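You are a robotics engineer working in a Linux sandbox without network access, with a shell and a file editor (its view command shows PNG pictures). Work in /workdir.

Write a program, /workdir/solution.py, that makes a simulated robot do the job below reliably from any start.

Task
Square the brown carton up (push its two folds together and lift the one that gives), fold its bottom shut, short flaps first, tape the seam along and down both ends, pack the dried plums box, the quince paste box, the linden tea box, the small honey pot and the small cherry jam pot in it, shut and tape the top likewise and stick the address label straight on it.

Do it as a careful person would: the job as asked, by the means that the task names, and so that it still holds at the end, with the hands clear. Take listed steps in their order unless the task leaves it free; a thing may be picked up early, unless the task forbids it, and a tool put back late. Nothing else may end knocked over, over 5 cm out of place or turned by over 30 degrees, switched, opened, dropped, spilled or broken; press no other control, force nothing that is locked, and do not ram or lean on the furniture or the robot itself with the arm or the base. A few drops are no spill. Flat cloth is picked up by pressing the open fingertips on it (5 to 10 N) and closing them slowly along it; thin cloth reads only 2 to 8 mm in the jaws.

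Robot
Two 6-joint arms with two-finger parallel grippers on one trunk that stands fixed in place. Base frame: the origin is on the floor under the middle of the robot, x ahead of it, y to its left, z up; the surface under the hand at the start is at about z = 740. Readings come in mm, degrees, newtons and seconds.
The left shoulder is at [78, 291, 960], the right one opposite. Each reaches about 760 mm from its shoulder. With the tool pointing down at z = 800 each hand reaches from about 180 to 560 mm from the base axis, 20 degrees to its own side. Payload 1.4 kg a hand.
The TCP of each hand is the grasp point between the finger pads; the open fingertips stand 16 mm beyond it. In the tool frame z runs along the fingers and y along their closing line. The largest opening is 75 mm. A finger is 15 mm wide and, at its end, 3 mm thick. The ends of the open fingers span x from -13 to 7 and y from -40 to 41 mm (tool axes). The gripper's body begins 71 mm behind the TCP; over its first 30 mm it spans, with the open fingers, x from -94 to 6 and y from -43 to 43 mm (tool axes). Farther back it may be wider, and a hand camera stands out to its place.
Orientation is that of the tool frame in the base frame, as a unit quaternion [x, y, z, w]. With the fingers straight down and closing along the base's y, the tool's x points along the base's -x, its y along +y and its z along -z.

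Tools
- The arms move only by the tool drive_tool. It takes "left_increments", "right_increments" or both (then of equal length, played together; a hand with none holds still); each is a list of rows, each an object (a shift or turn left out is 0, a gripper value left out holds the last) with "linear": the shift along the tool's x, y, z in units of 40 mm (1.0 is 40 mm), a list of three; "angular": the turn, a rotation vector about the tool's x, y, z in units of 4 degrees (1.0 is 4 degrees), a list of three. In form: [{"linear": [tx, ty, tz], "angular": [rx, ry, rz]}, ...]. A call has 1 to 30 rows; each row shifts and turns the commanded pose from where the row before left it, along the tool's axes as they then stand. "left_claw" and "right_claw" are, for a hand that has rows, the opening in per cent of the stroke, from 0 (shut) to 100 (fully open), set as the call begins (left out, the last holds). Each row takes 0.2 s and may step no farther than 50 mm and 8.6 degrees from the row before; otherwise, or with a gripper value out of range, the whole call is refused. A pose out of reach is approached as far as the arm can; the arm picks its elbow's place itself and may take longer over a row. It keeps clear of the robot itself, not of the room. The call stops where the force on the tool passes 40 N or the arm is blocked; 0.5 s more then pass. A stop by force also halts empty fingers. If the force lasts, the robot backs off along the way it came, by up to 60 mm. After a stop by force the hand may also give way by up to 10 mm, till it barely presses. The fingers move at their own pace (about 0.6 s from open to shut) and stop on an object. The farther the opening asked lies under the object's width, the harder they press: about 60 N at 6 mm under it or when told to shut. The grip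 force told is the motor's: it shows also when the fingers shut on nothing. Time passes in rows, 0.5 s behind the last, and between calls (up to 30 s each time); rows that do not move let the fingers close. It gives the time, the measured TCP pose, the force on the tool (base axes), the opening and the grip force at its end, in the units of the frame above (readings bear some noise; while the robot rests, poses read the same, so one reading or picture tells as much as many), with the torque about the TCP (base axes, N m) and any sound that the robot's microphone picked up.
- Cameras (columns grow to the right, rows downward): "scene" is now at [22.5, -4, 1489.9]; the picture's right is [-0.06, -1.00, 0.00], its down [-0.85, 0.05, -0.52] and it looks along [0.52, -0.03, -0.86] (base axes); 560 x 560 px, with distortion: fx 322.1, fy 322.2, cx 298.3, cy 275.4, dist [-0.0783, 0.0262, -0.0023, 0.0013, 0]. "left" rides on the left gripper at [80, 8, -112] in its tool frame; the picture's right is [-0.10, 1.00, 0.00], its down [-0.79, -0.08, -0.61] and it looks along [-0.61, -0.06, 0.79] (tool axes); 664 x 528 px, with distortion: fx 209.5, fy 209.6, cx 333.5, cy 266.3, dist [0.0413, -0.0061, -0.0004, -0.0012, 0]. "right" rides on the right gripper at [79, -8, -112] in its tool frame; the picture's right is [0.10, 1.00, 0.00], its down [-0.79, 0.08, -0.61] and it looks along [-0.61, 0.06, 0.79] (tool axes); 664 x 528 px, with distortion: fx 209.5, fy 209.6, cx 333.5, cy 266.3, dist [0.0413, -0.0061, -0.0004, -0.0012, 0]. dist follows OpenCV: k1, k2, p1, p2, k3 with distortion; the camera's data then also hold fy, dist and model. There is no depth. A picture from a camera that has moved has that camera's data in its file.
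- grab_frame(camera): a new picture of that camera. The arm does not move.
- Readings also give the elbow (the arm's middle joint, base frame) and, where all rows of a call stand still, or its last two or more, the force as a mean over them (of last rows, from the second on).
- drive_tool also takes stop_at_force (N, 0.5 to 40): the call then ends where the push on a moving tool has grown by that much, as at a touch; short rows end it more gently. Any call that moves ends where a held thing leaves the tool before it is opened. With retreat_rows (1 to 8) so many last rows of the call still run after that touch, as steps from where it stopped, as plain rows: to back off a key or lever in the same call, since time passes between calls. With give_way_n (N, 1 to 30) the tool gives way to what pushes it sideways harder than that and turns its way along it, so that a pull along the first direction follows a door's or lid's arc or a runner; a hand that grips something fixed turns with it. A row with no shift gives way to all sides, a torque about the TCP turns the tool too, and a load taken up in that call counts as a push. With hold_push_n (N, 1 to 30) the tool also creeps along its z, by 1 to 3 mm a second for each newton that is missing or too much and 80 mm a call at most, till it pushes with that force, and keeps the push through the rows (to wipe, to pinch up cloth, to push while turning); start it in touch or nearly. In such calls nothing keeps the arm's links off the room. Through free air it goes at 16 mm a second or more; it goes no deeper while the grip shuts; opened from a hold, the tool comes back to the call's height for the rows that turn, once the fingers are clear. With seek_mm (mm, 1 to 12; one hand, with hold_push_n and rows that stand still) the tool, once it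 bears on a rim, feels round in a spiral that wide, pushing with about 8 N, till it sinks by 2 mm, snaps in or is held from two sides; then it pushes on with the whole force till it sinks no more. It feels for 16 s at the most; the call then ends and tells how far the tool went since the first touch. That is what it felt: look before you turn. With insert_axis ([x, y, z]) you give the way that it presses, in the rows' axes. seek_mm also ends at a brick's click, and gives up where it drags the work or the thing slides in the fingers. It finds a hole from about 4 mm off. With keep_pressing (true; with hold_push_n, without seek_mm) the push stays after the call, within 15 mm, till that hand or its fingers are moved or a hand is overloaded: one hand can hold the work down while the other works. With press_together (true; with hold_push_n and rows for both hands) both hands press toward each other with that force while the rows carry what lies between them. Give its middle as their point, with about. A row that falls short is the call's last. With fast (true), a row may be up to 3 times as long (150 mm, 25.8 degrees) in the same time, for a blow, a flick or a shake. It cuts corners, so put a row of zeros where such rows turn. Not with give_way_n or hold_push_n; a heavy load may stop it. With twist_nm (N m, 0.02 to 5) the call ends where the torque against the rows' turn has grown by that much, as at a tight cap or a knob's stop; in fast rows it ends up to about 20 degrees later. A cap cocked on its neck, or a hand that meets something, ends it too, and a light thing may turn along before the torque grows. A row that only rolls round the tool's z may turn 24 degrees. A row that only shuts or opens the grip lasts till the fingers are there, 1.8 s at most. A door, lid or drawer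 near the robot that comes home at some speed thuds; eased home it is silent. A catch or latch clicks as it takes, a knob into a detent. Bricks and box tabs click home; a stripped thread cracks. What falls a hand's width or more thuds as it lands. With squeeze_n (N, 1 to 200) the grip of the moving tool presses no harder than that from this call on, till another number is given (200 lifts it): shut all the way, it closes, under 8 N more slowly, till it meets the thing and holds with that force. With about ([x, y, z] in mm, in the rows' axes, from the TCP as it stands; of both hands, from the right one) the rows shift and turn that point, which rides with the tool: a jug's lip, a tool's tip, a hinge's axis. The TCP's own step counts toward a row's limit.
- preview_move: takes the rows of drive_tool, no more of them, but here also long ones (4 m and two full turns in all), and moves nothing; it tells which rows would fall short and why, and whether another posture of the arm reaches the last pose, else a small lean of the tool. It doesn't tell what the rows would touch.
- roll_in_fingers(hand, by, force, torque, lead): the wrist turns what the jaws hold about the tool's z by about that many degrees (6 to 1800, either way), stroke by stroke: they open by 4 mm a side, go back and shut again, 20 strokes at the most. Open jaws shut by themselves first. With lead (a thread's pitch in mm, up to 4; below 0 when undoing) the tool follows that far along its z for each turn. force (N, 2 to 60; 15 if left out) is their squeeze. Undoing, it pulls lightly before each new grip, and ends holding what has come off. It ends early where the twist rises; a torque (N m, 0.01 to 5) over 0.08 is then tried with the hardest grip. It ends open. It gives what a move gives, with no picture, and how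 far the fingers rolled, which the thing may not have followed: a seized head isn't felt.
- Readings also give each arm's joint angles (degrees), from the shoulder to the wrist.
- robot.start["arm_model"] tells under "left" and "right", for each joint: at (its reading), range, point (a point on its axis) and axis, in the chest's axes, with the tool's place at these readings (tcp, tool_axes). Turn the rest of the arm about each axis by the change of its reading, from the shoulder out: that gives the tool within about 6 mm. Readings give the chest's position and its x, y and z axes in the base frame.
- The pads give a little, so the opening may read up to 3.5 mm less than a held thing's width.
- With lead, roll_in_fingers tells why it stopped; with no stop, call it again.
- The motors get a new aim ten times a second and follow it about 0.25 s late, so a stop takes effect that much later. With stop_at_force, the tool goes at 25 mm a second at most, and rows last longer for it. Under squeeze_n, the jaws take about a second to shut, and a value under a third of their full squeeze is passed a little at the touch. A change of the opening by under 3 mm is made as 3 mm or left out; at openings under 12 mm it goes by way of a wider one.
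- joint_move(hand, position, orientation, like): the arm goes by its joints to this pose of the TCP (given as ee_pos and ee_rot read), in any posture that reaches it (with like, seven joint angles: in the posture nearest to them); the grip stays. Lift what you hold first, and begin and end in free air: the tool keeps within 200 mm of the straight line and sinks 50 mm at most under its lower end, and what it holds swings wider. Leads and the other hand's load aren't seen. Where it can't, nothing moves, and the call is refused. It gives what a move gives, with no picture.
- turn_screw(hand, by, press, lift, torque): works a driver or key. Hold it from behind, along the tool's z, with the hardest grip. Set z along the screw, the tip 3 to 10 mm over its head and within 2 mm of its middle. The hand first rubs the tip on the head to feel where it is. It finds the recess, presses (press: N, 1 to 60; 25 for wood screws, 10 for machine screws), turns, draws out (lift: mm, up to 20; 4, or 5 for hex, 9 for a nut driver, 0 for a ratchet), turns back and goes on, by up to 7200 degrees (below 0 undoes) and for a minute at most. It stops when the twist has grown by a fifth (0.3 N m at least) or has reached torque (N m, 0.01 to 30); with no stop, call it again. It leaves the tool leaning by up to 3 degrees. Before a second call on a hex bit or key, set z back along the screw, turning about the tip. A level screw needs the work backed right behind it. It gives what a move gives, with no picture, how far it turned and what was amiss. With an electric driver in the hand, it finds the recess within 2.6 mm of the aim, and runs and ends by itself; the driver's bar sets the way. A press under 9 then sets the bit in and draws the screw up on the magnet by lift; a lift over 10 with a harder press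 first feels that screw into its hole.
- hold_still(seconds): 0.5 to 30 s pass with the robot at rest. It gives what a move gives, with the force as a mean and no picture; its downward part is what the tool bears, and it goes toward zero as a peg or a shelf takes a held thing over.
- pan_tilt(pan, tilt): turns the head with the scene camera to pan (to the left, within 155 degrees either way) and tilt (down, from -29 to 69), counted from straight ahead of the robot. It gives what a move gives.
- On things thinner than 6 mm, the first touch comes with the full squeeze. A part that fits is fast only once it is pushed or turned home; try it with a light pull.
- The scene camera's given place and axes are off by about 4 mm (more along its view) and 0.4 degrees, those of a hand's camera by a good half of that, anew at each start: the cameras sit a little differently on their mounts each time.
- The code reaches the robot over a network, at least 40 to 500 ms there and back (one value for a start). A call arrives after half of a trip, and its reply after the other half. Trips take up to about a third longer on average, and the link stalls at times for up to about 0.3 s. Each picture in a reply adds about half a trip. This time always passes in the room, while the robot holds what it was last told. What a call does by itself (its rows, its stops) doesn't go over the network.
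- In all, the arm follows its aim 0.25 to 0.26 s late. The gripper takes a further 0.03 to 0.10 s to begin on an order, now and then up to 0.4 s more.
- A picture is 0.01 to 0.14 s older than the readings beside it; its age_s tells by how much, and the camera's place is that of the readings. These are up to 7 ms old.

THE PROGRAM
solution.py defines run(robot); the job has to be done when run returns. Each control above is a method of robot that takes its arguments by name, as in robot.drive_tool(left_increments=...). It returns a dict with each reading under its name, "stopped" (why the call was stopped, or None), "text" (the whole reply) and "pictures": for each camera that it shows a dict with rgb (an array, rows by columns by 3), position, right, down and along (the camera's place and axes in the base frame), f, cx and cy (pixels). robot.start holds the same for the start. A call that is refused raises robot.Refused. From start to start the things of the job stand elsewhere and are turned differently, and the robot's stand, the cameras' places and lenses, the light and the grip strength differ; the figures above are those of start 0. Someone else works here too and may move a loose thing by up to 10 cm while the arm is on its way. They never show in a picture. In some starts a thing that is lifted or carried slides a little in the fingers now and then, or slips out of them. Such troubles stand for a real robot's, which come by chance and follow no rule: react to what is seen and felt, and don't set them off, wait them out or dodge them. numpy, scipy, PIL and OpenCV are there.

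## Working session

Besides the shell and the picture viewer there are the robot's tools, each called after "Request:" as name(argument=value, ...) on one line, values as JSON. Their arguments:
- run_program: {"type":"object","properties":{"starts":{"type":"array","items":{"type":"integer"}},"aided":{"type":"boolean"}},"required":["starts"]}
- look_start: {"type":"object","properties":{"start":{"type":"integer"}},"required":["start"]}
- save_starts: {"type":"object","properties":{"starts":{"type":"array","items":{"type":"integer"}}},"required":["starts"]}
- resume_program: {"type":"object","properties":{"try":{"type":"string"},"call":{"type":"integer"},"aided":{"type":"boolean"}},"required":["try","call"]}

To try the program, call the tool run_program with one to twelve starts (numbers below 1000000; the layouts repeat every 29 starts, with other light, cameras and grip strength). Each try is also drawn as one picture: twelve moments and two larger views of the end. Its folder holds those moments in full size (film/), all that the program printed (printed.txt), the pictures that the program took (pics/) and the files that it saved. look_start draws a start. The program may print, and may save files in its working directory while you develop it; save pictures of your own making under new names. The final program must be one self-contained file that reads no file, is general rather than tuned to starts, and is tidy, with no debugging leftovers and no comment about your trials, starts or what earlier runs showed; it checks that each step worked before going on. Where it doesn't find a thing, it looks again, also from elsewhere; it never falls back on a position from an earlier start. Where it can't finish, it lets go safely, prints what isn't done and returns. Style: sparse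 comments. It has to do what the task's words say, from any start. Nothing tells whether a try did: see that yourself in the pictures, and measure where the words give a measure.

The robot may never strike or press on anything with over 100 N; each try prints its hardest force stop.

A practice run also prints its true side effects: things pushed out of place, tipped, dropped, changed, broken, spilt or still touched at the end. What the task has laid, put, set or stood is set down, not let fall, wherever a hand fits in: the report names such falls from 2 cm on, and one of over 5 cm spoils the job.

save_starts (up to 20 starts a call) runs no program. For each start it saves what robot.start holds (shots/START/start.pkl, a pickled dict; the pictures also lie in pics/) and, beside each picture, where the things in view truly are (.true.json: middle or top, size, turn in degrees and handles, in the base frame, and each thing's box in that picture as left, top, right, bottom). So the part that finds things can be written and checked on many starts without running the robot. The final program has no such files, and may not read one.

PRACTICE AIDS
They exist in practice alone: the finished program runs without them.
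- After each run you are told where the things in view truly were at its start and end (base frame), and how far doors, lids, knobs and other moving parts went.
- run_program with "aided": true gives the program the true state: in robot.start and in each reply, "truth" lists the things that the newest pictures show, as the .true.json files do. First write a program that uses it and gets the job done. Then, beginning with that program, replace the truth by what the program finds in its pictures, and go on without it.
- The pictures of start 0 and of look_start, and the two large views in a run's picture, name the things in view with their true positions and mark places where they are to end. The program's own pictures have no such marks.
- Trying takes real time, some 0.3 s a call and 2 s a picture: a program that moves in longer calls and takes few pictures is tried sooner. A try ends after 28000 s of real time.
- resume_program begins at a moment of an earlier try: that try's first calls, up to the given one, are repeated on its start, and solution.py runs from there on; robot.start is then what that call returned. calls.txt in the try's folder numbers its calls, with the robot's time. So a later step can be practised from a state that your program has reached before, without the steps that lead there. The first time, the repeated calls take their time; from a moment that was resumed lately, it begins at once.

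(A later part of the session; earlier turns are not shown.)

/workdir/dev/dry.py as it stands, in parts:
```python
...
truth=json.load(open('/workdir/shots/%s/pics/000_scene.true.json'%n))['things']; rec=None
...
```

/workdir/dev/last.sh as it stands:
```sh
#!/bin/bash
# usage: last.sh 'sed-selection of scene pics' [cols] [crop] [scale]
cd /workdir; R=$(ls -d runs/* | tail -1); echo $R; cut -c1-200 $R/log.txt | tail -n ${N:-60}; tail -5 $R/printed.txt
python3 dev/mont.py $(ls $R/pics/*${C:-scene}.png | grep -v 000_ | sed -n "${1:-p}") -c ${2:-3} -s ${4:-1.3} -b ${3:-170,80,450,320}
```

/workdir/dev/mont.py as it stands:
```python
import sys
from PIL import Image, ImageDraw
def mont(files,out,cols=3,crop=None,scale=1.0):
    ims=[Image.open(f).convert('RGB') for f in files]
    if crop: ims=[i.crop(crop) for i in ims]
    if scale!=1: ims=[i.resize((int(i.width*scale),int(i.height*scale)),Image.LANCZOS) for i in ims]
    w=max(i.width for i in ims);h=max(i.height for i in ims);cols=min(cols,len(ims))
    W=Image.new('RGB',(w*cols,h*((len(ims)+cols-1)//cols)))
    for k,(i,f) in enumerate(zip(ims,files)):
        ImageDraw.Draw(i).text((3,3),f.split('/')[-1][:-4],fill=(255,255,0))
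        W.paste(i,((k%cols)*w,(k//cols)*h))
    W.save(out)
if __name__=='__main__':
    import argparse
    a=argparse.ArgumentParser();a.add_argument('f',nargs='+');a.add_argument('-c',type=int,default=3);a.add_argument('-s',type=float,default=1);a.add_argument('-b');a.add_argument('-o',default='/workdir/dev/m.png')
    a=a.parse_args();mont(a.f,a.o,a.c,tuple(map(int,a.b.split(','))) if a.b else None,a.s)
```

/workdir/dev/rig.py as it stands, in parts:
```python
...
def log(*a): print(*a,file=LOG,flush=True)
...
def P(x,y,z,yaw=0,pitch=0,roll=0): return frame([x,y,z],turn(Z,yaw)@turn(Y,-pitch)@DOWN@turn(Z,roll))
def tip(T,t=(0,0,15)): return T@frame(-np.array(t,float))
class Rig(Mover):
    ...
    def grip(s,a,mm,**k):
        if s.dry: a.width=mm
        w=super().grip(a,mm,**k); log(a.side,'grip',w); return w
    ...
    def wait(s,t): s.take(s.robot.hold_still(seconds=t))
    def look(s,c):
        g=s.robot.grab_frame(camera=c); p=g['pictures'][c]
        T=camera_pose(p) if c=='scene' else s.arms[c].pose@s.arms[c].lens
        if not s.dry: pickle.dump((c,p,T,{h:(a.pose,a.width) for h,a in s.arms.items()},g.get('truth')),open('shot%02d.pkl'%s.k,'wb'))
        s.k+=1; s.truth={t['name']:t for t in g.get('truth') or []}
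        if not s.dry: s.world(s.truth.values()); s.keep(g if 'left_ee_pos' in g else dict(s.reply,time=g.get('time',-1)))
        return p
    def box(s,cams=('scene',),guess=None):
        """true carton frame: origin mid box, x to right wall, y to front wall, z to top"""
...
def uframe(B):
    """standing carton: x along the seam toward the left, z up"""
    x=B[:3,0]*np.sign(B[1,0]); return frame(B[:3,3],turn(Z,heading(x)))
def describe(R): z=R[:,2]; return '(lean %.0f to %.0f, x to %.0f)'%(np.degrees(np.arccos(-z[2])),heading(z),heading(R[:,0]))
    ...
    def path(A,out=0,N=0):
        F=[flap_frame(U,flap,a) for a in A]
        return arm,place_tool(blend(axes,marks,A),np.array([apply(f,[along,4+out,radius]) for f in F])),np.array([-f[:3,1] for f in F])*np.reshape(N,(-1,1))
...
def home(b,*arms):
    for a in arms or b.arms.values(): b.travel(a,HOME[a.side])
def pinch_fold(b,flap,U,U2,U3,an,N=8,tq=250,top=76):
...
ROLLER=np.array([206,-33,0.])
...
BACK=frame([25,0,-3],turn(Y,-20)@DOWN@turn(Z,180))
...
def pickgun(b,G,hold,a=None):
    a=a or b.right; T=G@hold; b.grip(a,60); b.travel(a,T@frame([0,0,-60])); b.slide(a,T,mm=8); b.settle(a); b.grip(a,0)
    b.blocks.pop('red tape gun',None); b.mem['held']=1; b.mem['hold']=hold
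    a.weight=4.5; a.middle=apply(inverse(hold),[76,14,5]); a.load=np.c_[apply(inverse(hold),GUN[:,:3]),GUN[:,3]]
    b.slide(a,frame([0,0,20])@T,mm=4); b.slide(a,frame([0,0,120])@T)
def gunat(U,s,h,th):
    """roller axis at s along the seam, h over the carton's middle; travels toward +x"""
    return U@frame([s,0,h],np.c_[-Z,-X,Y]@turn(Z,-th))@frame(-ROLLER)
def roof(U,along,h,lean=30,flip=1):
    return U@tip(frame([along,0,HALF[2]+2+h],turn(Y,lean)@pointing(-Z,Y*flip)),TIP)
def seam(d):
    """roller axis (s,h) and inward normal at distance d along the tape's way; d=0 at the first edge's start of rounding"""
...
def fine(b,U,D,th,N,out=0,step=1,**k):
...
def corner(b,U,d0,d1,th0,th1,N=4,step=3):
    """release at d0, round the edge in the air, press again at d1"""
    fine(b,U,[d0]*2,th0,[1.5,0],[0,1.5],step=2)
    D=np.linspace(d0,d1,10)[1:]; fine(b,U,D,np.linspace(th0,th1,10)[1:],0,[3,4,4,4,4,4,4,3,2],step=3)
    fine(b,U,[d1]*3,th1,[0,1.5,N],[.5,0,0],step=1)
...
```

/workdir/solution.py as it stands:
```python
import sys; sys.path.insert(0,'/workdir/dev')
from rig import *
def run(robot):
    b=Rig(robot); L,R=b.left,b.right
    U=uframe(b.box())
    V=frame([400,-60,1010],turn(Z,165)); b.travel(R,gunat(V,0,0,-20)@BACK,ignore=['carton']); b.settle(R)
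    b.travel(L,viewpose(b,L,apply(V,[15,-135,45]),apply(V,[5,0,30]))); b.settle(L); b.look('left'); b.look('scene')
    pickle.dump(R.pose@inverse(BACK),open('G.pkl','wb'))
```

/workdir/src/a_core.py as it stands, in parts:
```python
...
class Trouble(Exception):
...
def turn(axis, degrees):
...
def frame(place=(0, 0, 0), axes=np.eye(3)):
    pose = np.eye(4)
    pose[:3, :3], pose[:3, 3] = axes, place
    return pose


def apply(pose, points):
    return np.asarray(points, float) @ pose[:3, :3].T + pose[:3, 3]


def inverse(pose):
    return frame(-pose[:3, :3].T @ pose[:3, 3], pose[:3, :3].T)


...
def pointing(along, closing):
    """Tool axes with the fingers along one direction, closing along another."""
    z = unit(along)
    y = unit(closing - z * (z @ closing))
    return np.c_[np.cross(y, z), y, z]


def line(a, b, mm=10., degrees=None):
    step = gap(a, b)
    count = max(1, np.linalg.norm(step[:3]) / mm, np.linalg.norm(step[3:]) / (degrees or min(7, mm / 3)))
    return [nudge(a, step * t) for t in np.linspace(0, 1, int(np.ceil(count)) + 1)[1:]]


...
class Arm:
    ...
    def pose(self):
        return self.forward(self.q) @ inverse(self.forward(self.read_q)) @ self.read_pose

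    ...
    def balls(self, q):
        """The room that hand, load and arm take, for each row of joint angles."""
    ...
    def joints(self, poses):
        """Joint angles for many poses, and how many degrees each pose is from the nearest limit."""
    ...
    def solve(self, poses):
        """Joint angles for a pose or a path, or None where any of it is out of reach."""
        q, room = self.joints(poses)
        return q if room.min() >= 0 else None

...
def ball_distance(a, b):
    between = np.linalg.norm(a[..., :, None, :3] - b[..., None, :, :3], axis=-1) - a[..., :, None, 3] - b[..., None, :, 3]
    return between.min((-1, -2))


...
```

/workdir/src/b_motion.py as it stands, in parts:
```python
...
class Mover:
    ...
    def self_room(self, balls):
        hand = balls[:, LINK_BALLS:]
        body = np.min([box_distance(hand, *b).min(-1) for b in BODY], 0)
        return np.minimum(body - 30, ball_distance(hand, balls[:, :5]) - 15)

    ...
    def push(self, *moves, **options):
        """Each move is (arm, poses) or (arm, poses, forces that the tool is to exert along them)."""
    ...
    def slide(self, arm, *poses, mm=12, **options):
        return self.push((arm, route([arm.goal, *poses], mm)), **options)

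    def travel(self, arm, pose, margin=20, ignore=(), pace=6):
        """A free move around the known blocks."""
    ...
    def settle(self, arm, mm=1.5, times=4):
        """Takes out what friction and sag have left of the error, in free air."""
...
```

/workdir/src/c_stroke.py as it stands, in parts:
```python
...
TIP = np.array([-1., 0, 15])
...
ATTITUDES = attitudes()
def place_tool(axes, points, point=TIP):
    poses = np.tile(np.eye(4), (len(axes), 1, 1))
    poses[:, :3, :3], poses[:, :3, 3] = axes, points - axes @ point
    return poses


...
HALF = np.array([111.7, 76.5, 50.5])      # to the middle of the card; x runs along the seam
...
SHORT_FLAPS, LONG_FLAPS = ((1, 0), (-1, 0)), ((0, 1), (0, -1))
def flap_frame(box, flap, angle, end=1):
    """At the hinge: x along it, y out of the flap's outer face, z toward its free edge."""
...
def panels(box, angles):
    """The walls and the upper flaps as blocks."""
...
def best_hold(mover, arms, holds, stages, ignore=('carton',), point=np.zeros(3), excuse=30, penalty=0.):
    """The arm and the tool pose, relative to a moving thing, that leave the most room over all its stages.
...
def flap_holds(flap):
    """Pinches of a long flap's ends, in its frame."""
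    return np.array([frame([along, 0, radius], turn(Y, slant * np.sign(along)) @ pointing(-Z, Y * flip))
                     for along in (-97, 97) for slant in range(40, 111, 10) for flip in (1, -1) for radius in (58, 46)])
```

View /workdir/dev/m.png

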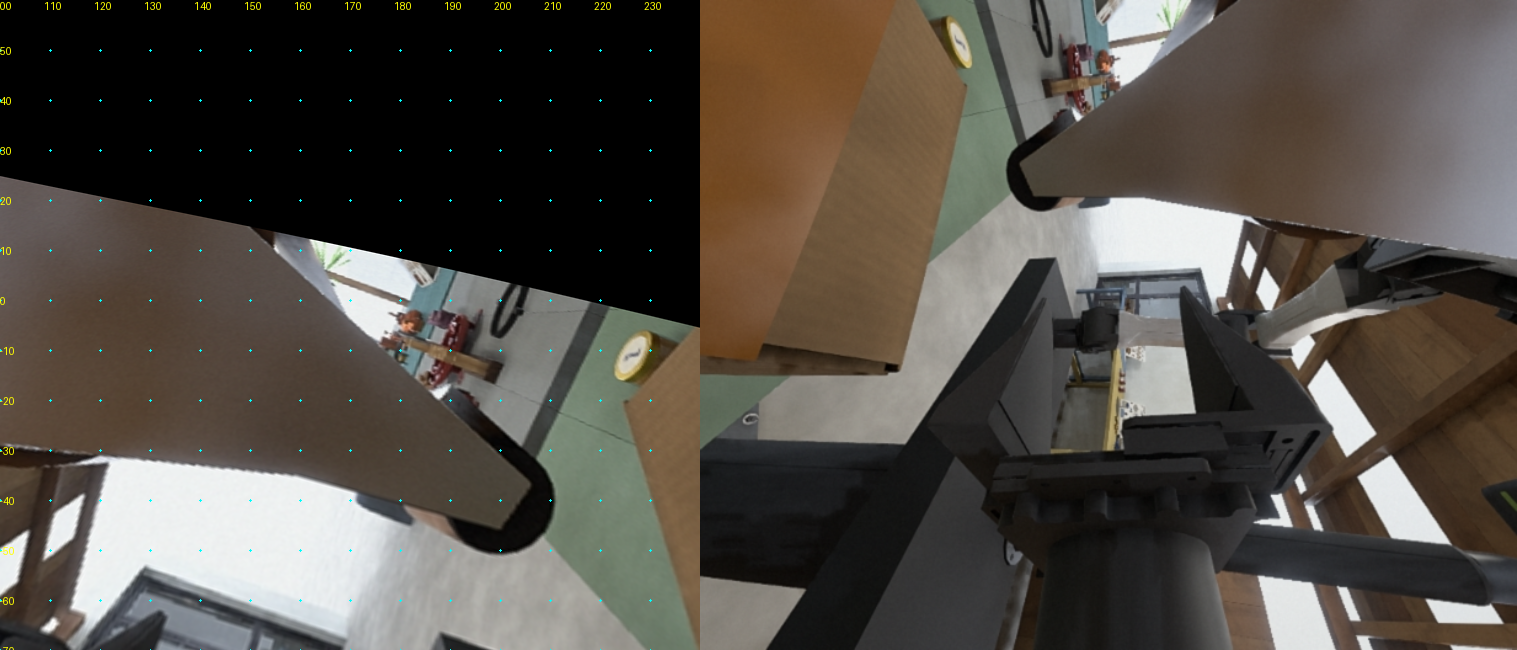

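```bash
cd /workdir
cat runs/042_start12/solution.py runs/043_start12/solution.py runs/044_start12/solution.py runs/036_start12/solution.py runs/035_start12/solution.py runs/034_start12/solution.py| grep -v import; cat > /tmp/s2.py <<'E'
import sys,pickle,os; sys.path[:0]=['/workdir/src','/workdir/dev']; os.chdir('/tmp')
from rig import *
class M: start=pickle.load(open('/workdir/shots/12/start.pkl','rb'))
b=Rig(M()); L,R=b.left,b.right; L.width=4
for z in(866,794):
 for flap in LONG_FLAPS:
  an={(1,0):80,(-1,0):80,(0,1):0,(0,-1):0}; an[(0,-flap[1])]=40
  for x,y,h in[(430,-100,92),(450,-100,103),(465,-110,115),(465,-110,128),(465,-110,140)]:
    U2=frame([x,y,z],turn(Z,h)); U3=frame([465,-110,z],turn(Z,140))
    st=[(flap_frame(U2,flap,0),50,[])]+[(flap_frame(U2,flap,m),0,panels(U2,{**an,flap:m})) for m in np.linspace(0,76,4)]+[(flap_frame(U3,flap,44),k,[]) for k in(0,50)]
    s,a,H=best_hold(b,[L],flap_holds(flap),st); print(z,flap,(x,y,h),'%.0f'%s,*([] if H is None else [H[:3,3],H[:3,2]*100,H[:3,0]*100]))
E
python3 /tmp/s2.py
```

```text
def run(robot):
    b=Rig(robot); L,R=b.left,b.right
    home(b); U=uframe(b.box())
    an={f:86 for f in SHORT_FLAPS}; an.update({f:0 for f in LONG_FLAPS})
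    at=lambda x,y,h:frame([x,y,U[2,3]],turn(Z,h))
    U=pinch_fold(b,(0,-1),U,at(430,-100,92),at(430,-100,100),an)
    U=pinch_fold(b,(0,1),U,at(430,-100,103),at(430,-60,120),an)
    home(b,L); b.box()
def run(robot):
    b=Rig(robot); L,R=b.left,b.right
    U=uframe(b.box()); G=b.mem.get('G'); log(G)
    b.grip(L,75); r=lambda h:roof(U,60,h,28,-1)
    b.travel(L,r(80),margin=8); b.settle(L)
    H=np.arange(75,-1,-5); b.push((L,[r(h) for h in H],np.outer(np.interp(H,[0,45,55],[16,6,0]),-Z))); U=uframe(b.box()); b.rep(L)
    L.busy=True
    pickgun(b,G,BACK)
    g=lambda s,h,th:gunat(U,s,h,th)@BACK
    b.travel(R,g(-150,5,10),margin=10); b.settle(R); b.rep(R); b.box(('scene','right'))
def run(robot):
    b=Rig(robot); L,R=b.left,b.right
    U=uframe(b.box()); G=frame([335,-430,769],turn(Z,-100))
    t=b.truth.get('red tape gun') if not b.dry else None
    if t: G=frame(t['centre'],turn(Z,t['yaw']))@frame([-66.7,-17.7,0]); log(G)
    L.busy=True
    pickgun(b,G,BACK)
    g=lambda s,h,th:gunat(U,s,h,th)@BACK
    b.travel(R,g(-150,5,10),margin=10); b.settle(R); b.rep(R); b.box(('scene','right'))
def run(robot):
    b=Rig(robot); L,R=b.left,b.right
    U=uframe(b.box()); an={f:0 for f in SHORT_FLAPS+LONG_FLAPS}
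    b.grip(L,0); b.grip(R,0); marks=[0,30,60,90,115,135]; x=U[:3,0]
    ps=[flap_plan(b,a,U,(s,0),marks,an,(-s,0),wall=half_space(U[:3,3],-s*x)) for a,s in((L,1),(R,-1))]
    for p in ps: a,T,_=p([0],30); b.travel(a,T[0])
    b.push(*[(p([0])[0],line(p([0],30)[1][0],p([0],0)[1][0],6)) for p in ps]); b.box()
    for A in(np.arange(3,46,3),np.arange(48,91,3),np.arange(93,136,3)):
        b.push(*[p(A,0,np.interp(A,[0,45],[.5,2])) for p in ps]); b.box(); b.rep(L,R)
    b.push(*[p([135]*3,0,5) for p in ps]); b.box(); b.rep(L,R)
    b.push(*[p(np.arange(135,59,-5),5,0) for p in ps]); b.box()
    b.push(*[(a,line(a.goal,frame([0,0,50])@a.goal)) for a in(L,R)]); b.box(); b.wait(5); b.box(); b.wait(.5)
def run(robot):
    b=Rig(robot); L,R=b.left,b.right
    B=b.box(); H=inverse(B)@R.goal
    B1=frame([-92,10,0])@swing(B[:3,3],Z,12)@B
    b.slide(R,frame([0,0,12])@B@H,frame([0,0,12])@B1@H,frame([0,0,-3])@B1@H,mm=8); B=b.box(guess=B1); H=inverse(B)@R.goal
    edge=apply(B,[0,76.5,126]); hinge=np.array([0,-76.5,-50.5]); rest=np.degrees(np.arccos(-B[2,2])); log(rest)
    ax=-B[:3,0]
    b.push((R,[swing(edge,ax,rest*t)@B@swing(hinge,X,(rest-4)*t)@H for t in np.linspace(0,1,12)[1:]])); b.rep(R); b.box(guess=swing(edge,ax,rest)@B)
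    b.grip(R,30); b.box()
    b.slide(R,R.goal@frame([0,0,-65])); b.box(); b.travel(R,P(330,-350,1020,10,30)); b.box(); b.wait(.5)
def pinch(M,bend,yaw=20,back=0,y=-20,d=26):
    H=M@frame([-50.5,y,76],turn(Y,bend))
    return H@frame([-d,0,0],pointing(level(yaw),-Z))@frame([0,0,-back])
def run(robot):
    b=Rig(robot); L,R=b.left,b.right
    M=mframe(b.box()); T=pinch(M,22); T[:3,3]=pinch(M,0)[:3,3]+[0,0,10]
    b.travel(L,P(330,330,1000,10,20))
    b.grip(R,74); b.travel(R,T@frame([0,0,-75])); b.slide(R,T); b.settle(R)
    b.box()
    b.push((R,line(T,pinch(M,22),4)),right_claw=0); b.rep(R); b.box()
    M2=frame([385,-100,866],turn(Z,10)@turn(Y,90))
    ts=np.linspace(0,1,17)[1:]
    def at(t):
        m=nudge(M,gap(M,M2)*t); th=np.radians(90*t); m[2,3]=740+126*np.sin(th)+77*np.cos(th)+12*np.sin(np.pi*t)+45*t; return m
    b.push((R,[pinch(at(t),22-36*t) for t in ts]),rest=0)
    for i in range(7):
        B=b.box(); b.wait(.5); log('   tcp in box',apply(inverse(B),R.pose[:3,3]),(inverse(B)@R.pose)[:3,2]*100,R.width,b.reply['right_finger_force'])
    b.look('right')
866 (0, 1) (430, -100, 92) 12 [97.  0. 58.] [-100.    0.   -0.] [   0.    0. -100.]
866 (0, 1) (450, -100, 103) 16 [97.  0. 58.] [-98.5   0.  -17.4] [ 17.4   0.  -98.5]
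866 (0, 1) (465, -110, 115) 16 [97.  0. 58.] [-98.5   0.  -17.4] [ 17.4   0.  -98.5]
866 (0, 1) (465, -110, 128) 14 [97.  0. 58.] [-98.5   0.  -17.4] [ 17.4   0.  -98.5]
866 (0, 1) (465, -110, 140) 9 [97.  0. 58.] [-98.5   0.  -17.4] [ 17.4   0.  -98.5]
866 (0, -1) (430, -100, 92) 16 [-97.   0.  58.] [ 98.5   0.  -17.4] [-17.4   0.  -98.5]
866 (0, -1) (450, -100, 103) 11 [-97.   0.  58.] [ 98.5   0.  -17.4] [-17.4   0.  -98.5]
866 (0, -1) (465, -110, 115) 9 [-97.   0.  58.] [ 98.5   0.  -17.4] [-17.4   0.  -98.5]
866 (0, -1) (465, -110, 128) 9 [-97.   0.  58.] [ 98.5   0.  -17.4] [-17.4   0.  -98.5]
866 (0, -1) (465, -110, 140) 13 [-97.   0.  58.] [ 98.5   0.  -17.4] [-17.4   0.  -98.5]
794 (0, 1) (430, -100, 92) 6 [97.  0. 58.] [-98.5   0.  -17.4] [ 17.4   0.  -98.5]
794 (0, 1) (450, -100, 103) 7 [97.  0. 58.] [-94.    0.  -34.2] [ 34.2   0.  -94. ]
794 (0, 1) (465, -110, 115) 8 [97.  0. 58.] [-94.    0.  -34.2] [ 34.2   0.  -94. ]
794 (0, 1) (465, -110, 128) 7 [97.  0. 58.] [-94.    0.  -34.2] [ 34.2   0.  -94. ]
794 (0, 1) (465, -110, 140) 0 [97.  0. 46.] [-86.6   0.  -50. ] [ 50.    0.  -86.6]
794 (0, -1) (430, -100, 92) -2 [-97.   0.  46.] [ 76.6   0.  -64.3] [-64.3   0.  -76.6]
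794 (0, -1) (450, -100, 103) -2 [-97.   0.  46.] [ 76.6   0.  -64.3] [-64.3   0.  -76.6]
794 (0, -1) (465, -110, 115) 0 [-97.   0.  58.] [ 86.6   0.  -50. ] [-50.    0.  -86.6]
794 (0, -1) (465, -110, 128) 0 [-97.   0.  58.] [ 86.6   0.  -50. ] [-50.    0.  -86.6]
794 (0, -1) (465, -110, 140) 6 [-97.   0.  58.] [ 94.    0.  -34.2] [-34.2   0.  -94. ]
```

```bash
cd /workdir; cat >> dev/rig.py <<'E'
def probe(b,arm,way,step=9,most=6):
    """moves along way until the hand stays behind; returns the pose there"""
    start=arm.goal; off=way@(arm.pose[:3,3]-start[:3,3]); at=0
    for _ in range(most):
        b.slide(arm,frame(way*(at+step))@start,mm=3)
        now=way@(arm.pose[:3,3]-start[:3,3])-off
        if now-at<step*.4: return arm.pose
        at=now
    raise Trouble('nothing felt')
def steady_pose(b,arm,U,others,points,lean=62):
    A=ATTITUDES[-ATTITUDES[:,2,2]>np.cos(np.radians(lean))]
    T=np.concatenate([place_tool(A,apply(U,p)) for p in points]); q,r=arm.joints(T); T,q,r=T[r>6],q[r>6],r[r>6]; bl=arm.balls(q)
    ok=(bl[:,LINK_BALLS:,2]-bl[:,LINK_BALLS:,3]).min(1)>T[0,2,3]-22
    low=(bl[:,LINK_BALLS:,2]-bl[:,LINK_BALLS:,3]).min(1)-apply(U,points[0])[2]
    c=np.min([ball_distance(bl,o[None])-25 for o in others]+[b.self_room(bl)+10,r*1.5,np.full(len(r),35)],0)+8*-T[:,2,2]-99*(low<-5)
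    k=c.argmax(); (print if b.dry else log)('steady %.0f'%c[k],apply(inverse(U),apply(T[k],TIP)),describe(T[k][:3,:3])); return T[k]
def tape(b,U,T1=5,T2=-50):
    L,R=b.left,b.right; hold=b.mem['hold']; x=U[:3,0]
    g=lambda d,th,out:gunat(U,*(seam(d)[0]-out*seam(d)[1])[[0,2]],th)@hold
    at=lambda T:apply(inverse(U),apply(T@inverse(hold),ROLLER))
    b.travel(R,g(Q+25,T1,16),margin=5); b.settle(R)
    dh=0 if b.dry else at(probe(b,R,-Z))[2]-seam(Q+25)[0][2]-.7
    U=U@frame([0,0,dh]); b.slide(R,g(Q+25,T1,16),g(Q/2,T1,20),g(-10,T1,16),g(-48,T1,16),mm=8); b.settle(R)
    ds=0 if b.dry else at(probe(b,R,x))[0]-seam(-48)[0][0]+.7
    U=U@frame([ds,0,0]); log('felt',ds,dh)
    fine(b,U,-48,T1,[1,2.5,4],step=3); fine(b,U,np.linspace(-45,-10,12),T1,4,step=3)
    corner(b,U,-10,Q+8,T1,T1)
    fine(b,U,np.arange(Q+13,125,5),T1,6,step=4); b.box()
    b.push((L,[L.goal]*4,np.outer([12,8,4,0],-Z))); b.slide(L,frame([0,0,40])@L.goal)
    b.travel(L,P(400,330,1080,20,20),ignore=['carton']); b.grip(L,0)
    D=np.linspace(125,END-Q-11,24); fine(b,U,D,np.interp(D,[130,D[-1]],[T1,T2]),6,step=4); fine(b,U,D[-1],T2,[3,1],step=2); b.box()
    T=steady_pose(b,L,U,R.balls(R.solve([g(d,T2,0) for d in(D[-1],END,END+42)])),[[s,-52,52.5] for s in(-40,10,60)])
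    b.travel(L,frame([0,0,25])@T,margin=5); b.settle(L); b.slide(L,T,mm=5); b.push((L,[T]*4,np.outer([3,6,9,12],-Z))); b.box()
    corner(b,U,D[-1],END+8,T2,T2)
    fine(b,U,np.linspace(END+11,END+42,10),T2,4,step=3); b.box()
    fine(b,U,END+42,np.arange(T2+3,-22,3),2,np.interp(np.arange(T2+3,-22,3),[-42,-22],[0,14]),step=2); b.box()
    fine(b,U,END+42,-35,0,np.arange(15,60,8),step=3)
    b.push((L,[T]*4,np.outer([9,6,3,0],-Z))); b.slide(L,frame([0,0,40])@T); b.travel(L,P(400,330,1080,20,20),ignore=['carton']); b.box()
def putgun(b,G):
    a=b.right; T=G@b.mem['hold']; b.travel(a,frame([0,0,70])@T); b.settle(a); b.slide(a,frame([0,0,8])@T,frame([0,0,-2])@T,mm=5)
    a.weight=0; b.push((a,[T]*3)); b.grip(a,60); a.load=np.zeros((0,4)); b.mem['held']=0; b.slide(a,T@frame([0,0,-70])); b.mem['G']=G
def gunframe(b,G):
    t=b.truth.get('red tape gun') if not b.dry else None
    return frame(t['centre'],turn(Z,t['yaw']))@frame([-66.7,-17.7,0]) if t else G
def shut(b,U):
    L=b.left; b.grip(L,75); r=lambda h:roof(U,60,h,28,-1)
    b.travel(L,r(80),margin=8); b.settle(L)
    H=np.arange(75,-1,-5); b.push((L,[r(h) for h in H],np.outer(np.interp(H,[0,45,55],[16,6,0]),-Z))); L.busy=True
    return uframe(b.box())
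E
cat > solution.py <<'E'
import sys; sys.path.insert(0,'/workdir/dev')
from rig import *
def run(robot):
    b=Rig(robot); L,R=b.left,b.right
    home(b); U=uframe(b.box()); G=gunframe(b,frame([335,-430,769],turn(Z,-100)))
    an={f:86 for f in SHORT_FLAPS}; an.update({f:0 for f in LONG_FLAPS})
    at=lambda x,y,h:frame([x,y,U[2,3]],turn(Z,h))
    U=pinch_fold(b,(0,-1),U,at(465,-110,136),at(465,-110,130),an)
    U=pinch_fold(b,(0,1),U,at(465,-110,130),at(465,-110,139),an)
    U=shut(b,U); pickgun(b,G,BACK); tape(b,U); putgun(b,G); home(b); b.box(); b.wait(.5)
E
python3 dev/dry.py 36 138
```

```text
11 [-97.   0.  58.] [ 98.5   0.  -17.4] [-17.4   0.  -98.5]
13 [97.  0. 58.] [-98.5   0.  -17.4] [ 17.4   0.  -98.5]
WARN line 10 right red tape gun -33
steady 32 [ 10.  -52.   52.5] (lean 60 to -98, x to 151)
dry ok
```

Request:
resume_program(try="036_start12", call=138, aided=true)

```text
start 12: the program ran to its end; ended at 595 s after 247 calls; force stops 0; side effects: none; picture: runs/056_start12/film.png
truly, at the start (base frame, mm): brown carton middle [440.0, 25.0, 742.0], turned -90.0 degrees; dried plums box middle [327.0, 244.0, 758.0], turned 77.0 degrees; brown carton inside top [395.0, 25.0, 818.0], turned -90.0 degrees; quince paste box middle [357.0, 420.0, 754.0], turned -6.0 degrees; linden tea box middle [530.0, 435.0, 760.0], turned -176.0 degrees; small honey pot middle [483.0, -488.0, 761.0], turned 83.0 degrees; small cherry jam pot middle [563.0, -473.0, 761.0], turned 130.0 degrees; address label middle [550.0, 240.0, 815.0], turned -90.0 degrees; red tape gun middle [456.0, -341.0, 769.0], turned 2.0 degrees; brown carton left bottom flap middle [355.0, 60.0, 748.0], turned to 0.0 degrees (shut 90.0, open 0.0); brown carton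 front bottom flap middle [351.0, 25.0, 742.0], turned to 0.0 degrees (shut 90.0, open 0.0); brown carton left wall middle [440.0, 60.0, 748.0], turned to 2.0 degrees (shut 90.0, open 0.0); brown carton right bottom flap middle [355.0, -160.0, 744.0], turned to -0.0 degrees (shut 90.0, open 0.0); brown carton left top flap middle [525.0, 60.0, 748.0], turned to 0.0 degrees (shut 90.0, open 0.0); brown carton back bottom flap middle [351.0, -125.0, 751.0], turned to 0.0 degrees (shut 90.0, open 0.0); label feeder middle [576.0, 240.0, 777.0], turned -90.0 degrees
truly, at the end (base frame, mm): brown carton middle [418.0, -170.0, 866.0], turned -41.0 degrees; dried plums box middle [327.0, 244.0, 758.0], turned 77.0 degrees; brown carton inside top [468.0, -112.0, 911.0], turned -41.0 degrees; quince paste box middle [357.0, 420.0, 754.0], turned -6.0 degrees; linden tea box middle [530.0, 435.0, 760.0], turned -176.0 degrees; small honey pot middle [483.0, -488.0, 761.0], turned 83.0 degrees; small cherry jam pot middle [563.0, -473.0, 761.0], turned 130.0 degrees; address label middle [550.0, 240.0, 815.0], turned -90.0 degrees; brown carton front bottom flap middle [443.0, -141.0, 917.0], turned to 90.2 degrees (shut 90.0, open 0.0); brown carton left bottom flap middle [413.0, -64.0, 913.0], turned to 90.0 degrees (shut 90.0, open 0.0); brown carton right bottom flap middle [524.0, -160.0, 913.0], turned to 90.0 degrees (shut 90.0, open 0.0); brown carton left wall middle [384.0, -39.0, 866.0], turned to 89.8 degrees (shut 90.0, open 0.0); brown carton back bottom flap middle [494.0, -83.0, 917.0], turned to 90.3 degrees (shut 90.0, open 0.0); brown carton front top flap middle [419.0, -169.0, 778.0], turned to 2.0 degrees (shut 90.0, open 0.0); brown carton right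 wall middle [553.0, -185.0, 866.0], turned to 89.8 degrees (shut 90.0, open 0.0); brown carton back wall middle [519.0, -54.0, 866.0], turned to 90.2 degrees (shut 90.0, open 0.0)
truly, parts that move: brown carton left bottom flap turns from 90 (shut) to 0 (open) degrees: 0 at the start, 0 to 90 on the way, 90 at the end; brown carton front bottom flap turns from 90 (shut) to 0 (open) degrees: 0 at the start, -0.4 to 90.3 on the way, 90.2 at the end; brown carton left wall turns from 90 (shut) to 0 (open) degrees: 2 at the start, 2 to 89.9 on the way, 89.8 at the end; brown carton right bottom flap turns from 90 (shut) to 0 (open) degrees: -0 at the start, -0 to 90 on the way, 90 at the end; brown carton left top flap turns from 90 (shut) to 0 (open) degrees: 0 at the start, 0 to 1.3 on the way, 1.2 at the end; brown carton back bottom flap turns from 90 (shut) to 0 (open) degrees: 0 at the start, -0.1 to 90.3 on the way, 90.3 at the end; brown carton right wall turns from 90 (shut) to 0 (open) degrees: 89.3 at the start, 88.4 to 89.9 on the way, 89.8 at the end; brown carton back wall turns from 90 (shut) to 0 (open) degrees: 90.7 at the start, 90.1 to 91.6 on the way, 90.2 at the end
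```

```bash
cd /workdir; bash dev/last.sh '$!{1~3p};$p' 4 210,110,430,300 1.5 | cut -c1-170
```

```text
runs/056_start12
resumed /workdir/runs/038_start12/state.pkl
#0 t=294 BOX a=89.3 [350.7 -90.7 866.2] x [ 25. -97.   0.] z [  -0.   -0. -100.] res 0.7 lb=81 rb=83
11 [-97.   0.  58.] [ 98.5   0.  -17.4] [-17.4   0.  -98.5]
left grip 36.0
left grip 2.6
#1 t=315 BOX a=88.4 [ 458.5 -111.9  867.3] x [ 71. -71.   0.] z [  -0.   -1. -100.] res 0.7 lb=81 rb=83
   TEXT stopped in row 18 (left hand): the arm was blocked; the commanded pose is now the measured one
#2 t=321 BOX a=88.7 [ 461.2 -116.7  866.9] x [ 72. -70.   0.] z [   0.   -0. -100.] res 0.6 bb=37 lb=84 rb=87
#3 t=327 BOX a=88.7 [ 460.7 -115.2  866.3] x [ 71. -70.  -0.] z [  -0.    0. -100.] res 0.6 bb=76 bt=2 lb=88 rb=89
left grip 35.7
#4 t=337 BOX a=88.5 [ 468.3 -107.   866.3] x [ 67. -75.  -0.] z [  -0.    0. -100.] res 0.6 bb=40 lb=84 rb=88
13 [97.  0. 58.] [-98.5   0.  -17.4] [ 17.4   0.  -98.5]
left grip 35.7
left grip 2.6
#5 t=351 BOX a=88.5 [ 468.  -110.9  866.9] x [ 65. -76.   0.] z [   0.    0. -100.] res 0.7 bb=40 lb=84 rb=88
#6 t=357 BOX a=89.8 [ 466.6 -111.9  867.2] x [ 64. -77.   1.] z [   0.   -1. -100.] res 0.6 bb=38 fb=40 lb=86 rb=86
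#7 t=362 BOX a=89.9 [ 468.8 -111.9  866.3] x [ 64. -77.  -0.] z [  -0.    0. -100.] res 0.6 bb=38 fb=77 lb=89 rb=89
left grip 35.4
#8 t=372 BOX a=89.6 [ 468.7 -110.1  866.3] x [ 75. -66.  -0.] z [  -0.    0. -100.] res 0.6 bb=38 fb=41 lb=86 rb=86
left grip 74.5
#9 t=394 BOX a=89.8 [ 468.6 -110.9  866.3] x [ 75. -66.   0.] z [  -0.   -0. -100.] res 0.7 bb=82 fb=88 lb=90 rb=90
right grip 60.6
WARN line 10 right red tape gun -33
WARN line 10 right red tape gun -33
right grip 21.8
felt -2.290368600339195 3.0180161695673204
-48/4.0:(-123,11.4)
-39/4.0:(-123,12.8) -29/4.0:(-123,23.8) -20/4.0:(-123,31.2) -10/4.0:(-123,39.8)*RIP
-10/0.0:(-128,47.3)
2/0.0:(-131,58.7) 15/0.0:(-122,61.0) 27/0.0:(-106,66.9)
27/0.0:(-106,66.6) 27/1.5:(-106,65.7) 27/4.0:(-105,64.0)
47/6.0:(-90,59.5)*RIP 67/6.0:(-66,59.2)*RIP 87/6.0:(-44,58.8)*RIP 107/6.0:(-25,58.5)*RIP 122/6.0:(-9,58.6)*RIP
#10 t=478 BOX a=89.8 [ 467.2 -112.6  866.2] x [ 76. -66.  -0.] z [  -0.   -0. -100.] res 0.7 bb=90 fb=90 ft=3 lb=90 rb=90
left grip 0.0
139/6.0:(15,58.2)*RIP 158/6.0:(30,58.2)*RIP 178/6.0:(49,58.4)*RIP 197/6.0:(66,58.6)*RIP 216/6.0:(81,58.5)*RIP 235/6.0:(102,58.8)*RIP
235/1.0:(102,60.4)
#11 t=503 BOX a=89.8 [ 468.6 -110.7  866.1] x [ 75. -66.  -0.] z [  -0.    0. -100.] res 0.7 bb=90 fb=90 lb=90 rb=90
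steady 27 [ 10.  -52.   52.5] (lean 36 to -90, x to -108)
WARN line 10 arms 30
WARN line 10 arms 29
#12 t=517 BOX a=89.8 [ 468.2 -111.3  866.1] x [ 75. -66.  -0.] z [  -0.    0. -100.] res 0.5 bb=90 fb=90 lb=90 rb=90
WARN line 10 arms 24
235/0.0:(103,61.8)
WARN line 10 arms 26
247/0.0:(120,67.0) 260/0.0:(132,61.2) 273/0.0:(129,43.0)
273/0.0:(128,44.7) 273/1.5:(121,47.0) 273/4.0:(116,51.9)*RIP
283/4.0:(111,54.5)*RIP 293/4.0:(111,54.3) 303/4.0:(114,51.6) 307/4.0:(120,-28.6)*RIP
#13 t=537 BOX a=89.8 [ 468.2 -111.5  866.1] x [ 75. -66.  -0.] z [  -0.    0. -100.] res 0.6 bb=90 fb=90 lb=90 rb=90
WARN line 10 arms 30
WARN line 10 arms 19
WARN line 10 arms 11
WARN line 10 arms 3
WARN line 10 arms -1
307/2.0:(121,-9.7) 307/2.0:(122,-0.0)*SNAP 307/2.0:(124,4.3) 307/2.0:(127,8.1) 307/2.0:(128,8.5)
#14 t=545 BOX a=89.8 [ 468.2 -111.5  866.1] x [ 75. -66.  -0.] z [  -0.    0. -100.] res 0.6 bb=90 fb=90 lb=90 rb=90
307/0.0:(152,6.7) 307/0.0:(178,9.3)
#15 t=558 BOX a=89.8 [ 468.2 -111.9  866.1] x [ 76. -66.  -0.] z [  -0.    0. -100.] res 0.5 bb=90 fb=90 lb=90 rb=90
right grip 59.7
#16 t=593 BOX a=89.8 [ 468.2 -112.   866.2] x [ 76. -65.  -0.] z [  -0.   -0. -100.] res 0.6 bb=90 fb=90 ft=2 lb=90 rb=90
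```

View /workdir/dev/m.png

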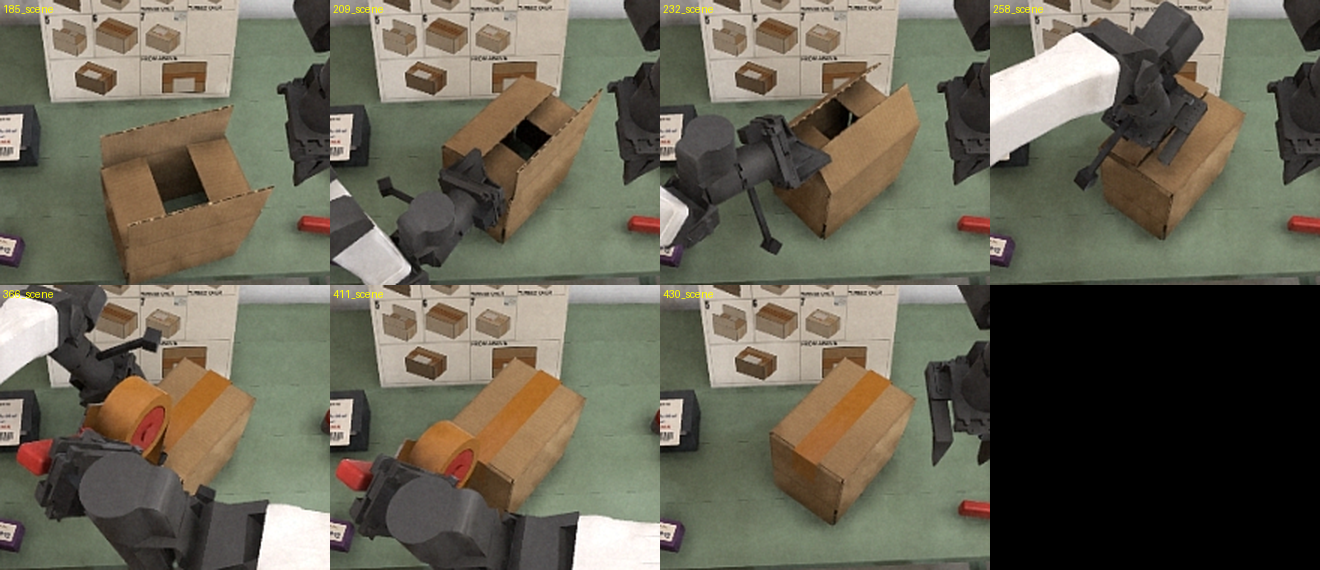

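```bash
cd /workdir; grep -B3 -A1 "558\.. s grab" runs/056_start12/calls.txt
cat > solution.py <<'E'
import sys; sys.path.insert(0,'/workdir/dev')
from rig import *
def run(robot):
    b=Rig(robot); L,R=b.left,b.right
    U=uframe(b.box())@frame([0,0,-2]); hold=b.mem['hold']; th=-10
    g=lambda d,th,out:gunat(U,*(seam(d)[0]-out*seam(d)[1])[[0,2]],th)@hold
    b.travel(R,g(30,th,20),margin=5); b.settle(R); fine(b,U,30,th,0,[12,6,2],step=3)
    fine(b,U,[30,30,33,36],th,[2,4,4,4]); d=36
    for gp in (-15,32,38,44):
        fine(b,U,[d,d,d+gp/2,d+gp,d+gp,d+gp,d+gp,d+gp+3,d+gp+6,d+gp+8],th,[1,0,0,0,0,1,4,4,4,4],[0,3,4,4,2,0,0,0,0,0]); d+=gp+8
    log('tilt'); fine(b,U,np.linspace(d,d+6,22),np.linspace(th,53,22),3)
    fine(b,U,d+6,53,0,[0,10,30,50,70,90,110]); b.look('scene')
E
```

```text
363 554.5 s drive_tool
364 554.9 s preview_move
365 558.5 s drive_tool
366 558.9 s grab_frame
367 563.6 s preview_move
```

```bash
cd /workdir; python3 dev/dry.py 56 365
```

```text
dry ok
```

Request:
resume_program(try="056_start12", call=365, aided=true)

```text
start 12: the program ran to its end; ended at 677 s after 156 calls; force stops 0; side effects: sk tape gun is still touched; picture: runs/057_start12/film.png
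truly, at the start (base frame, mm): brown carton middle [440.0, 25.0, 742.0], turned -90.0 degrees; dried plums box middle [327.0, 244.0, 758.0], turned 77.0 degrees; brown carton inside top [395.0, 25.0, 818.0], turned -90.0 degrees; quince paste box middle [357.0, 420.0, 754.0], turned -6.0 degrees; linden tea box middle [530.0, 435.0, 760.0], turned -176.0 degrees; small honey pot middle [483.0, -488.0, 761.0], turned 83.0 degrees; small cherry jam pot middle [563.0, -473.0, 761.0], turned 130.0 degrees; address label middle [550.0, 240.0, 815.0], turned -90.0 degrees; red tape gun middle [456.0, -341.0, 769.0], turned 2.0 degrees; brown carton left bottom flap middle [355.0, 60.0, 748.0], turned to 0.0 degrees (shut 90.0, open 0.0); brown carton front bottom flap middle [351.0, 25.0, 742.0], turned to 0.0 degrees (shut 90.0, open 0.0); brown carton left wall middle [440.0, 60.0, 748.0], turned to 2.0 degrees (shut 90.0, open 0.0); brown carton right bottom flap middle [355.0, -160.0, 744.0], turned to -0.0 degrees (shut 90.0, open 0.0); brown carton left top flap middle [525.0, 60.0, 748.0], turned to 0.0 degrees (shut 90.0, open 0.0); brown carton back bottom flap middle [351.0, -125.0, 751.0], turned to 0.0 degrees (shut 90.0, open 0.0); label feeder middle [576.0, 240.0, 777.0], turned -90.0 degrees
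truly, at the end (base frame, mm): brown carton middle [363.0, -139.0, 866.0], turned -44.0 degrees; dried plums box middle [327.0, 244.0, 758.0], turned 77.0 degrees; brown carton inside top [416.0, -84.0, 911.0], turned -44.0 degrees; quince paste box middle [357.0, 420.0, 754.0], turned -6.0 degrees; linden tea box middle [530.0, 435.0, 760.0], turned -176.0 degrees; small honey pot middle [483.0, -488.0, 761.0], turned 83.0 degrees; small cherry jam pot middle [563.0, -473.0, 761.0], turned 130.0 degrees; address label middle [550.0, 240.0, 815.0], turned -90.0 degrees; red tape gun middle [542.0, -179.0, 1075.0], turned 141.0 degrees; brown carton right bottom flap middle [470.0, -134.0, 913.0], turned to 89.9 degrees (shut 90.0, open 0.0); brown carton right wall middle [498.0, -161.0, 866.0], turned to 89.8 degrees (shut 90.0, open 0.0); brown carton back bottom flap middle [443.0, -56.0, 917.0], turned to 90.2 degrees (shut 90.0, open 0.0); brown carton front bottom flap middle [390.0, -112.0, 917.0], turned to 90.1 degrees (shut 90.0, open 0.0); brown carton back wall middle [469.0, -28.0, 866.0], turned to 90.2 degrees (shut 90.0, open 0.0); brown carton left bottom flap middle [363.0, -33.0, 913.0], turned to 89.9 degrees (shut 90.0, open 0.0); label feeder middle [576.0, 240.0, 777.0], turned -90.0 degrees
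truly, parts that move: brown carton left bottom flap turns from 90 (shut) to 0 (open) degrees: 0 at the start, 0 to 90 on the way, 89.9 at the end; brown carton front bottom flap turns from 90 (shut) to 0 (open) degrees: 0 at the start, -0.4 to 90.3 on the way, 90.1 at the end; brown carton left wall turns from 90 (shut) to 0 (open) degrees: 2 at the start, 2 to 89.9 on the way, 89.8 at the end; brown carton right bottom flap turns from 90 (shut) to 0 (open) degrees: -0 at the start, -0 to 90 on the way, 89.9 at the end; brown carton left top flap turns from 90 (shut) to 0 (open) degrees: 0 at the start, 0 to 1.3 on the way, 1.2 at the end; brown carton back bottom flap turns from 90 (shut) to 0 (open) degrees: 0 at the start, -0.1 to 90.3 on the way, 90.2 at the end; brown carton right wall turns from 90 (shut) to 0 (open) degrees: 89.3 at the start, 89.3 to 89.8 on the way, 89.8 at the end; brown carton back wall turns from 90 (shut) to 0 (open) degrees: 90.7 at the start, 90.1 to 91.6 on the way, 90.2 at the end
```

```bash
cd /workdir; cat $(ls -d runs/* | tail -1)/log.txt; python3 dev/mont.py runs/056_start12/pics/430_scene.png $(ls $(ls -d runs/* | tail -1)/pics/*scene.png | tail -1) -b 280,150,400,280 -s 4
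```

```text
resumed /workdir/runs/056_start12/state.pkl
#0 t=558 BOX a=89.8 [ 468.2 -111.9  866.1] x [ 76. -66.  -0.] z [  -0.    0. -100.] res 0.5 bb=90 fb=90 lb=90 rb=90
30/0.0:(-106,67.0)
30/2.0:(-105,65.7) 30/4.0:(-104,65.1) 33/4.0:(-102,64.9) 36/4.0:(-99,65.1)*RIP
36/1.0:(-96,65.5) 36/0.0:(-92,66.1) 28/0.0:(-96,70.0) 21/0.0:(-110,67.6) 21/0.0:(-113,69.4) 21/1.0:(-113,65.5) 21/4.0:(-113,64.5) 24/4.0:(-111,52.2) 27/4.0:(-97,39.3) 29/4.0:(-90,33.6)
29/1.0:(-91,41.9) 29/0.0:(-97,62.8) 45/0.0:(-83,68.6) 61/0.0:(-67,69.7) 61/0.0:(-70,67.4) 61/1.0:(-71,65.5) 61/4.0:(-70,64.6) 64/4.0:(-70,64.5) 67/4.0:(-68,64.6) 69/4.0:(-64,64.4)
69/1.0:(-65,65.5) 69/0.0:(-62,68.2) 88/0.0:(-43,68.5) 107/0.0:(-26,70.9) 107/0.0:(-27,69.3) 107/1.0:(-26,65.2) 107/4.0:(-25,64.1)*SNAP, RIP 110/4.0:(-25,64.1) 113/4.0:(-21,64.0) 115/4.0:(-19,64.1)*RIP
115/1.0:(-19,64.7) 115/0.0:(-17,65.5) 137/0.0:(11,72.1) 159/0.0:(31,67.2) 159/0.0:(25,65.2) 159/1.0:(25,64.8) 159/4.0:(26,64.1)*RIP 162/4.0:(26,63.8) 165/4.0:(31,63.8) 167/4.0:(35,63.7)
tilt
167/3.0:(35,64.0) 167/3.0:(34,63.7)*RIP 168/3.0:(36,63.8) 168/3.0:(37,63.6) 168/3.0:(37,63.5) 168/3.0:(37,63.1) 169/3.0:(37,63.1) 169/3.0:(38,63.3) 169/3.0:(39,63.1) 170/3.0:(39,63.2) 170/3.0:(39,63.0) 170/3.0:(38,62.7) 170/3.0:(38,62.6) 171/3.0:(37,62.8) 171/3.0:(36,62.5) 171/3.0:(36,62.2) 172/3.0:(37,62.5) 172/3.0:(35,62.8) 172/3.0:(34,68.0) 172/3.0:(36,73.9) 173/3.0:(36,78.4) 173/3.0:(35,85.0)
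173/0.0:(50,94.3) 173/0.0:(53,95.4) 173/0.0:(53,95.4) 173/0.0:(50,98.2) 173/0.0:(42,113.5) 173/0.0:(33,145.1) 173/0.0:(41,167.4)*SNAP
```

View /workdir/dev/m.png

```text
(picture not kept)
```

```bash
cd /workdir
tail -3 runs/056_start12/calls.txt
cat > solution.py <<'E'
import sys; sys.path.insert(0,'/workdir/dev')
from rig import *
def side(U,a,h,out,beta=35,dip=25):
    s=SIGN[a.side]; n=-s*X; f=turn(X,dip)@-Y
    z=np.cos(np.radians(beta))*n+np.sin(np.radians(beta))*f
    return U@tip(frame([s*(113.5+out),0,h],pointing(z,np.cross(n,f))*([1,1,1] if 1 else 0))@frame(axes=turn(Z,180*(s<0)*0)),TIP)
def run(robot):
    b=Rig(robot); L,R=b.left,b.right
    U=uframe(b.box()); U2=frame([430,0,U[2,3]],turn(Z,90))
    r=lambda U,h:U@tip(frame([0,0,HALF[2]+2+h],turn(Z,-115)@turn(Y,-10)@DOWN),TIP)
    b.grip(L,75); b.travel(L,r(U,30),margin=8); b.settle(L); b.slide(L,r(U,0),mm=5); b.push((L,[r(U,0)]*3,np.outer([3,6,8],-Z)))
    b.push((L,[r(u,0) for u in line(U,U2,6,2)],-Z*8)); b.push((L,[L.goal]*3,np.outer([5,2,0],-Z))); b.slide(L,frame([0,0,50])@L.goal)
    U=uframe(b.box(guess=U2)); b.wait(.5)
E
python3 dev/dry.py 56 $(grep -E "hold_still" runs/056_start12/calls.txt | tail -1 | cut -d' ' -f1)
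```

```text
383 592.8 s drive_tool
384 593.2 s grab_frame
385 594.7 s hold_still
TROUBLE the left hand cannot reach a pose [('solution.py', 11), ('b_motion.py', 110)]
row 0 of 1 q [44.3 66.  13.8 96.5 99.3 68.1] at [ 464.9 -113.4  963.3]
```

```bash
cd /workdir; sed -i 's/turn(Z,-115)@turn(Y,-10)@DOWN/turn(Z,-170)@turn(Y,-30)@DOWN/' solution.py; python3 dev/dry.py 56 385
```

```text
TROUBLE the left hand cannot reach a pose [('solution.py', 11), ('b_motion.py', 110)]
row 0 of 1 q [46.7 63.9 13.8 73.3 97.8 13.8] at [ 461.  -107.7  961.2]
```

```bash
cd /workdir; sed -i 's/turn(Z,-170)@turn(Y,-30)@DOWN/turn(Z,-75)@turn(Y,-15)@DOWN/; s/L,R=b.left,b.right/R,L=b.left,b.right/' solution.py; python3 dev/dry.py 56 385
```

```text
dry ok
```

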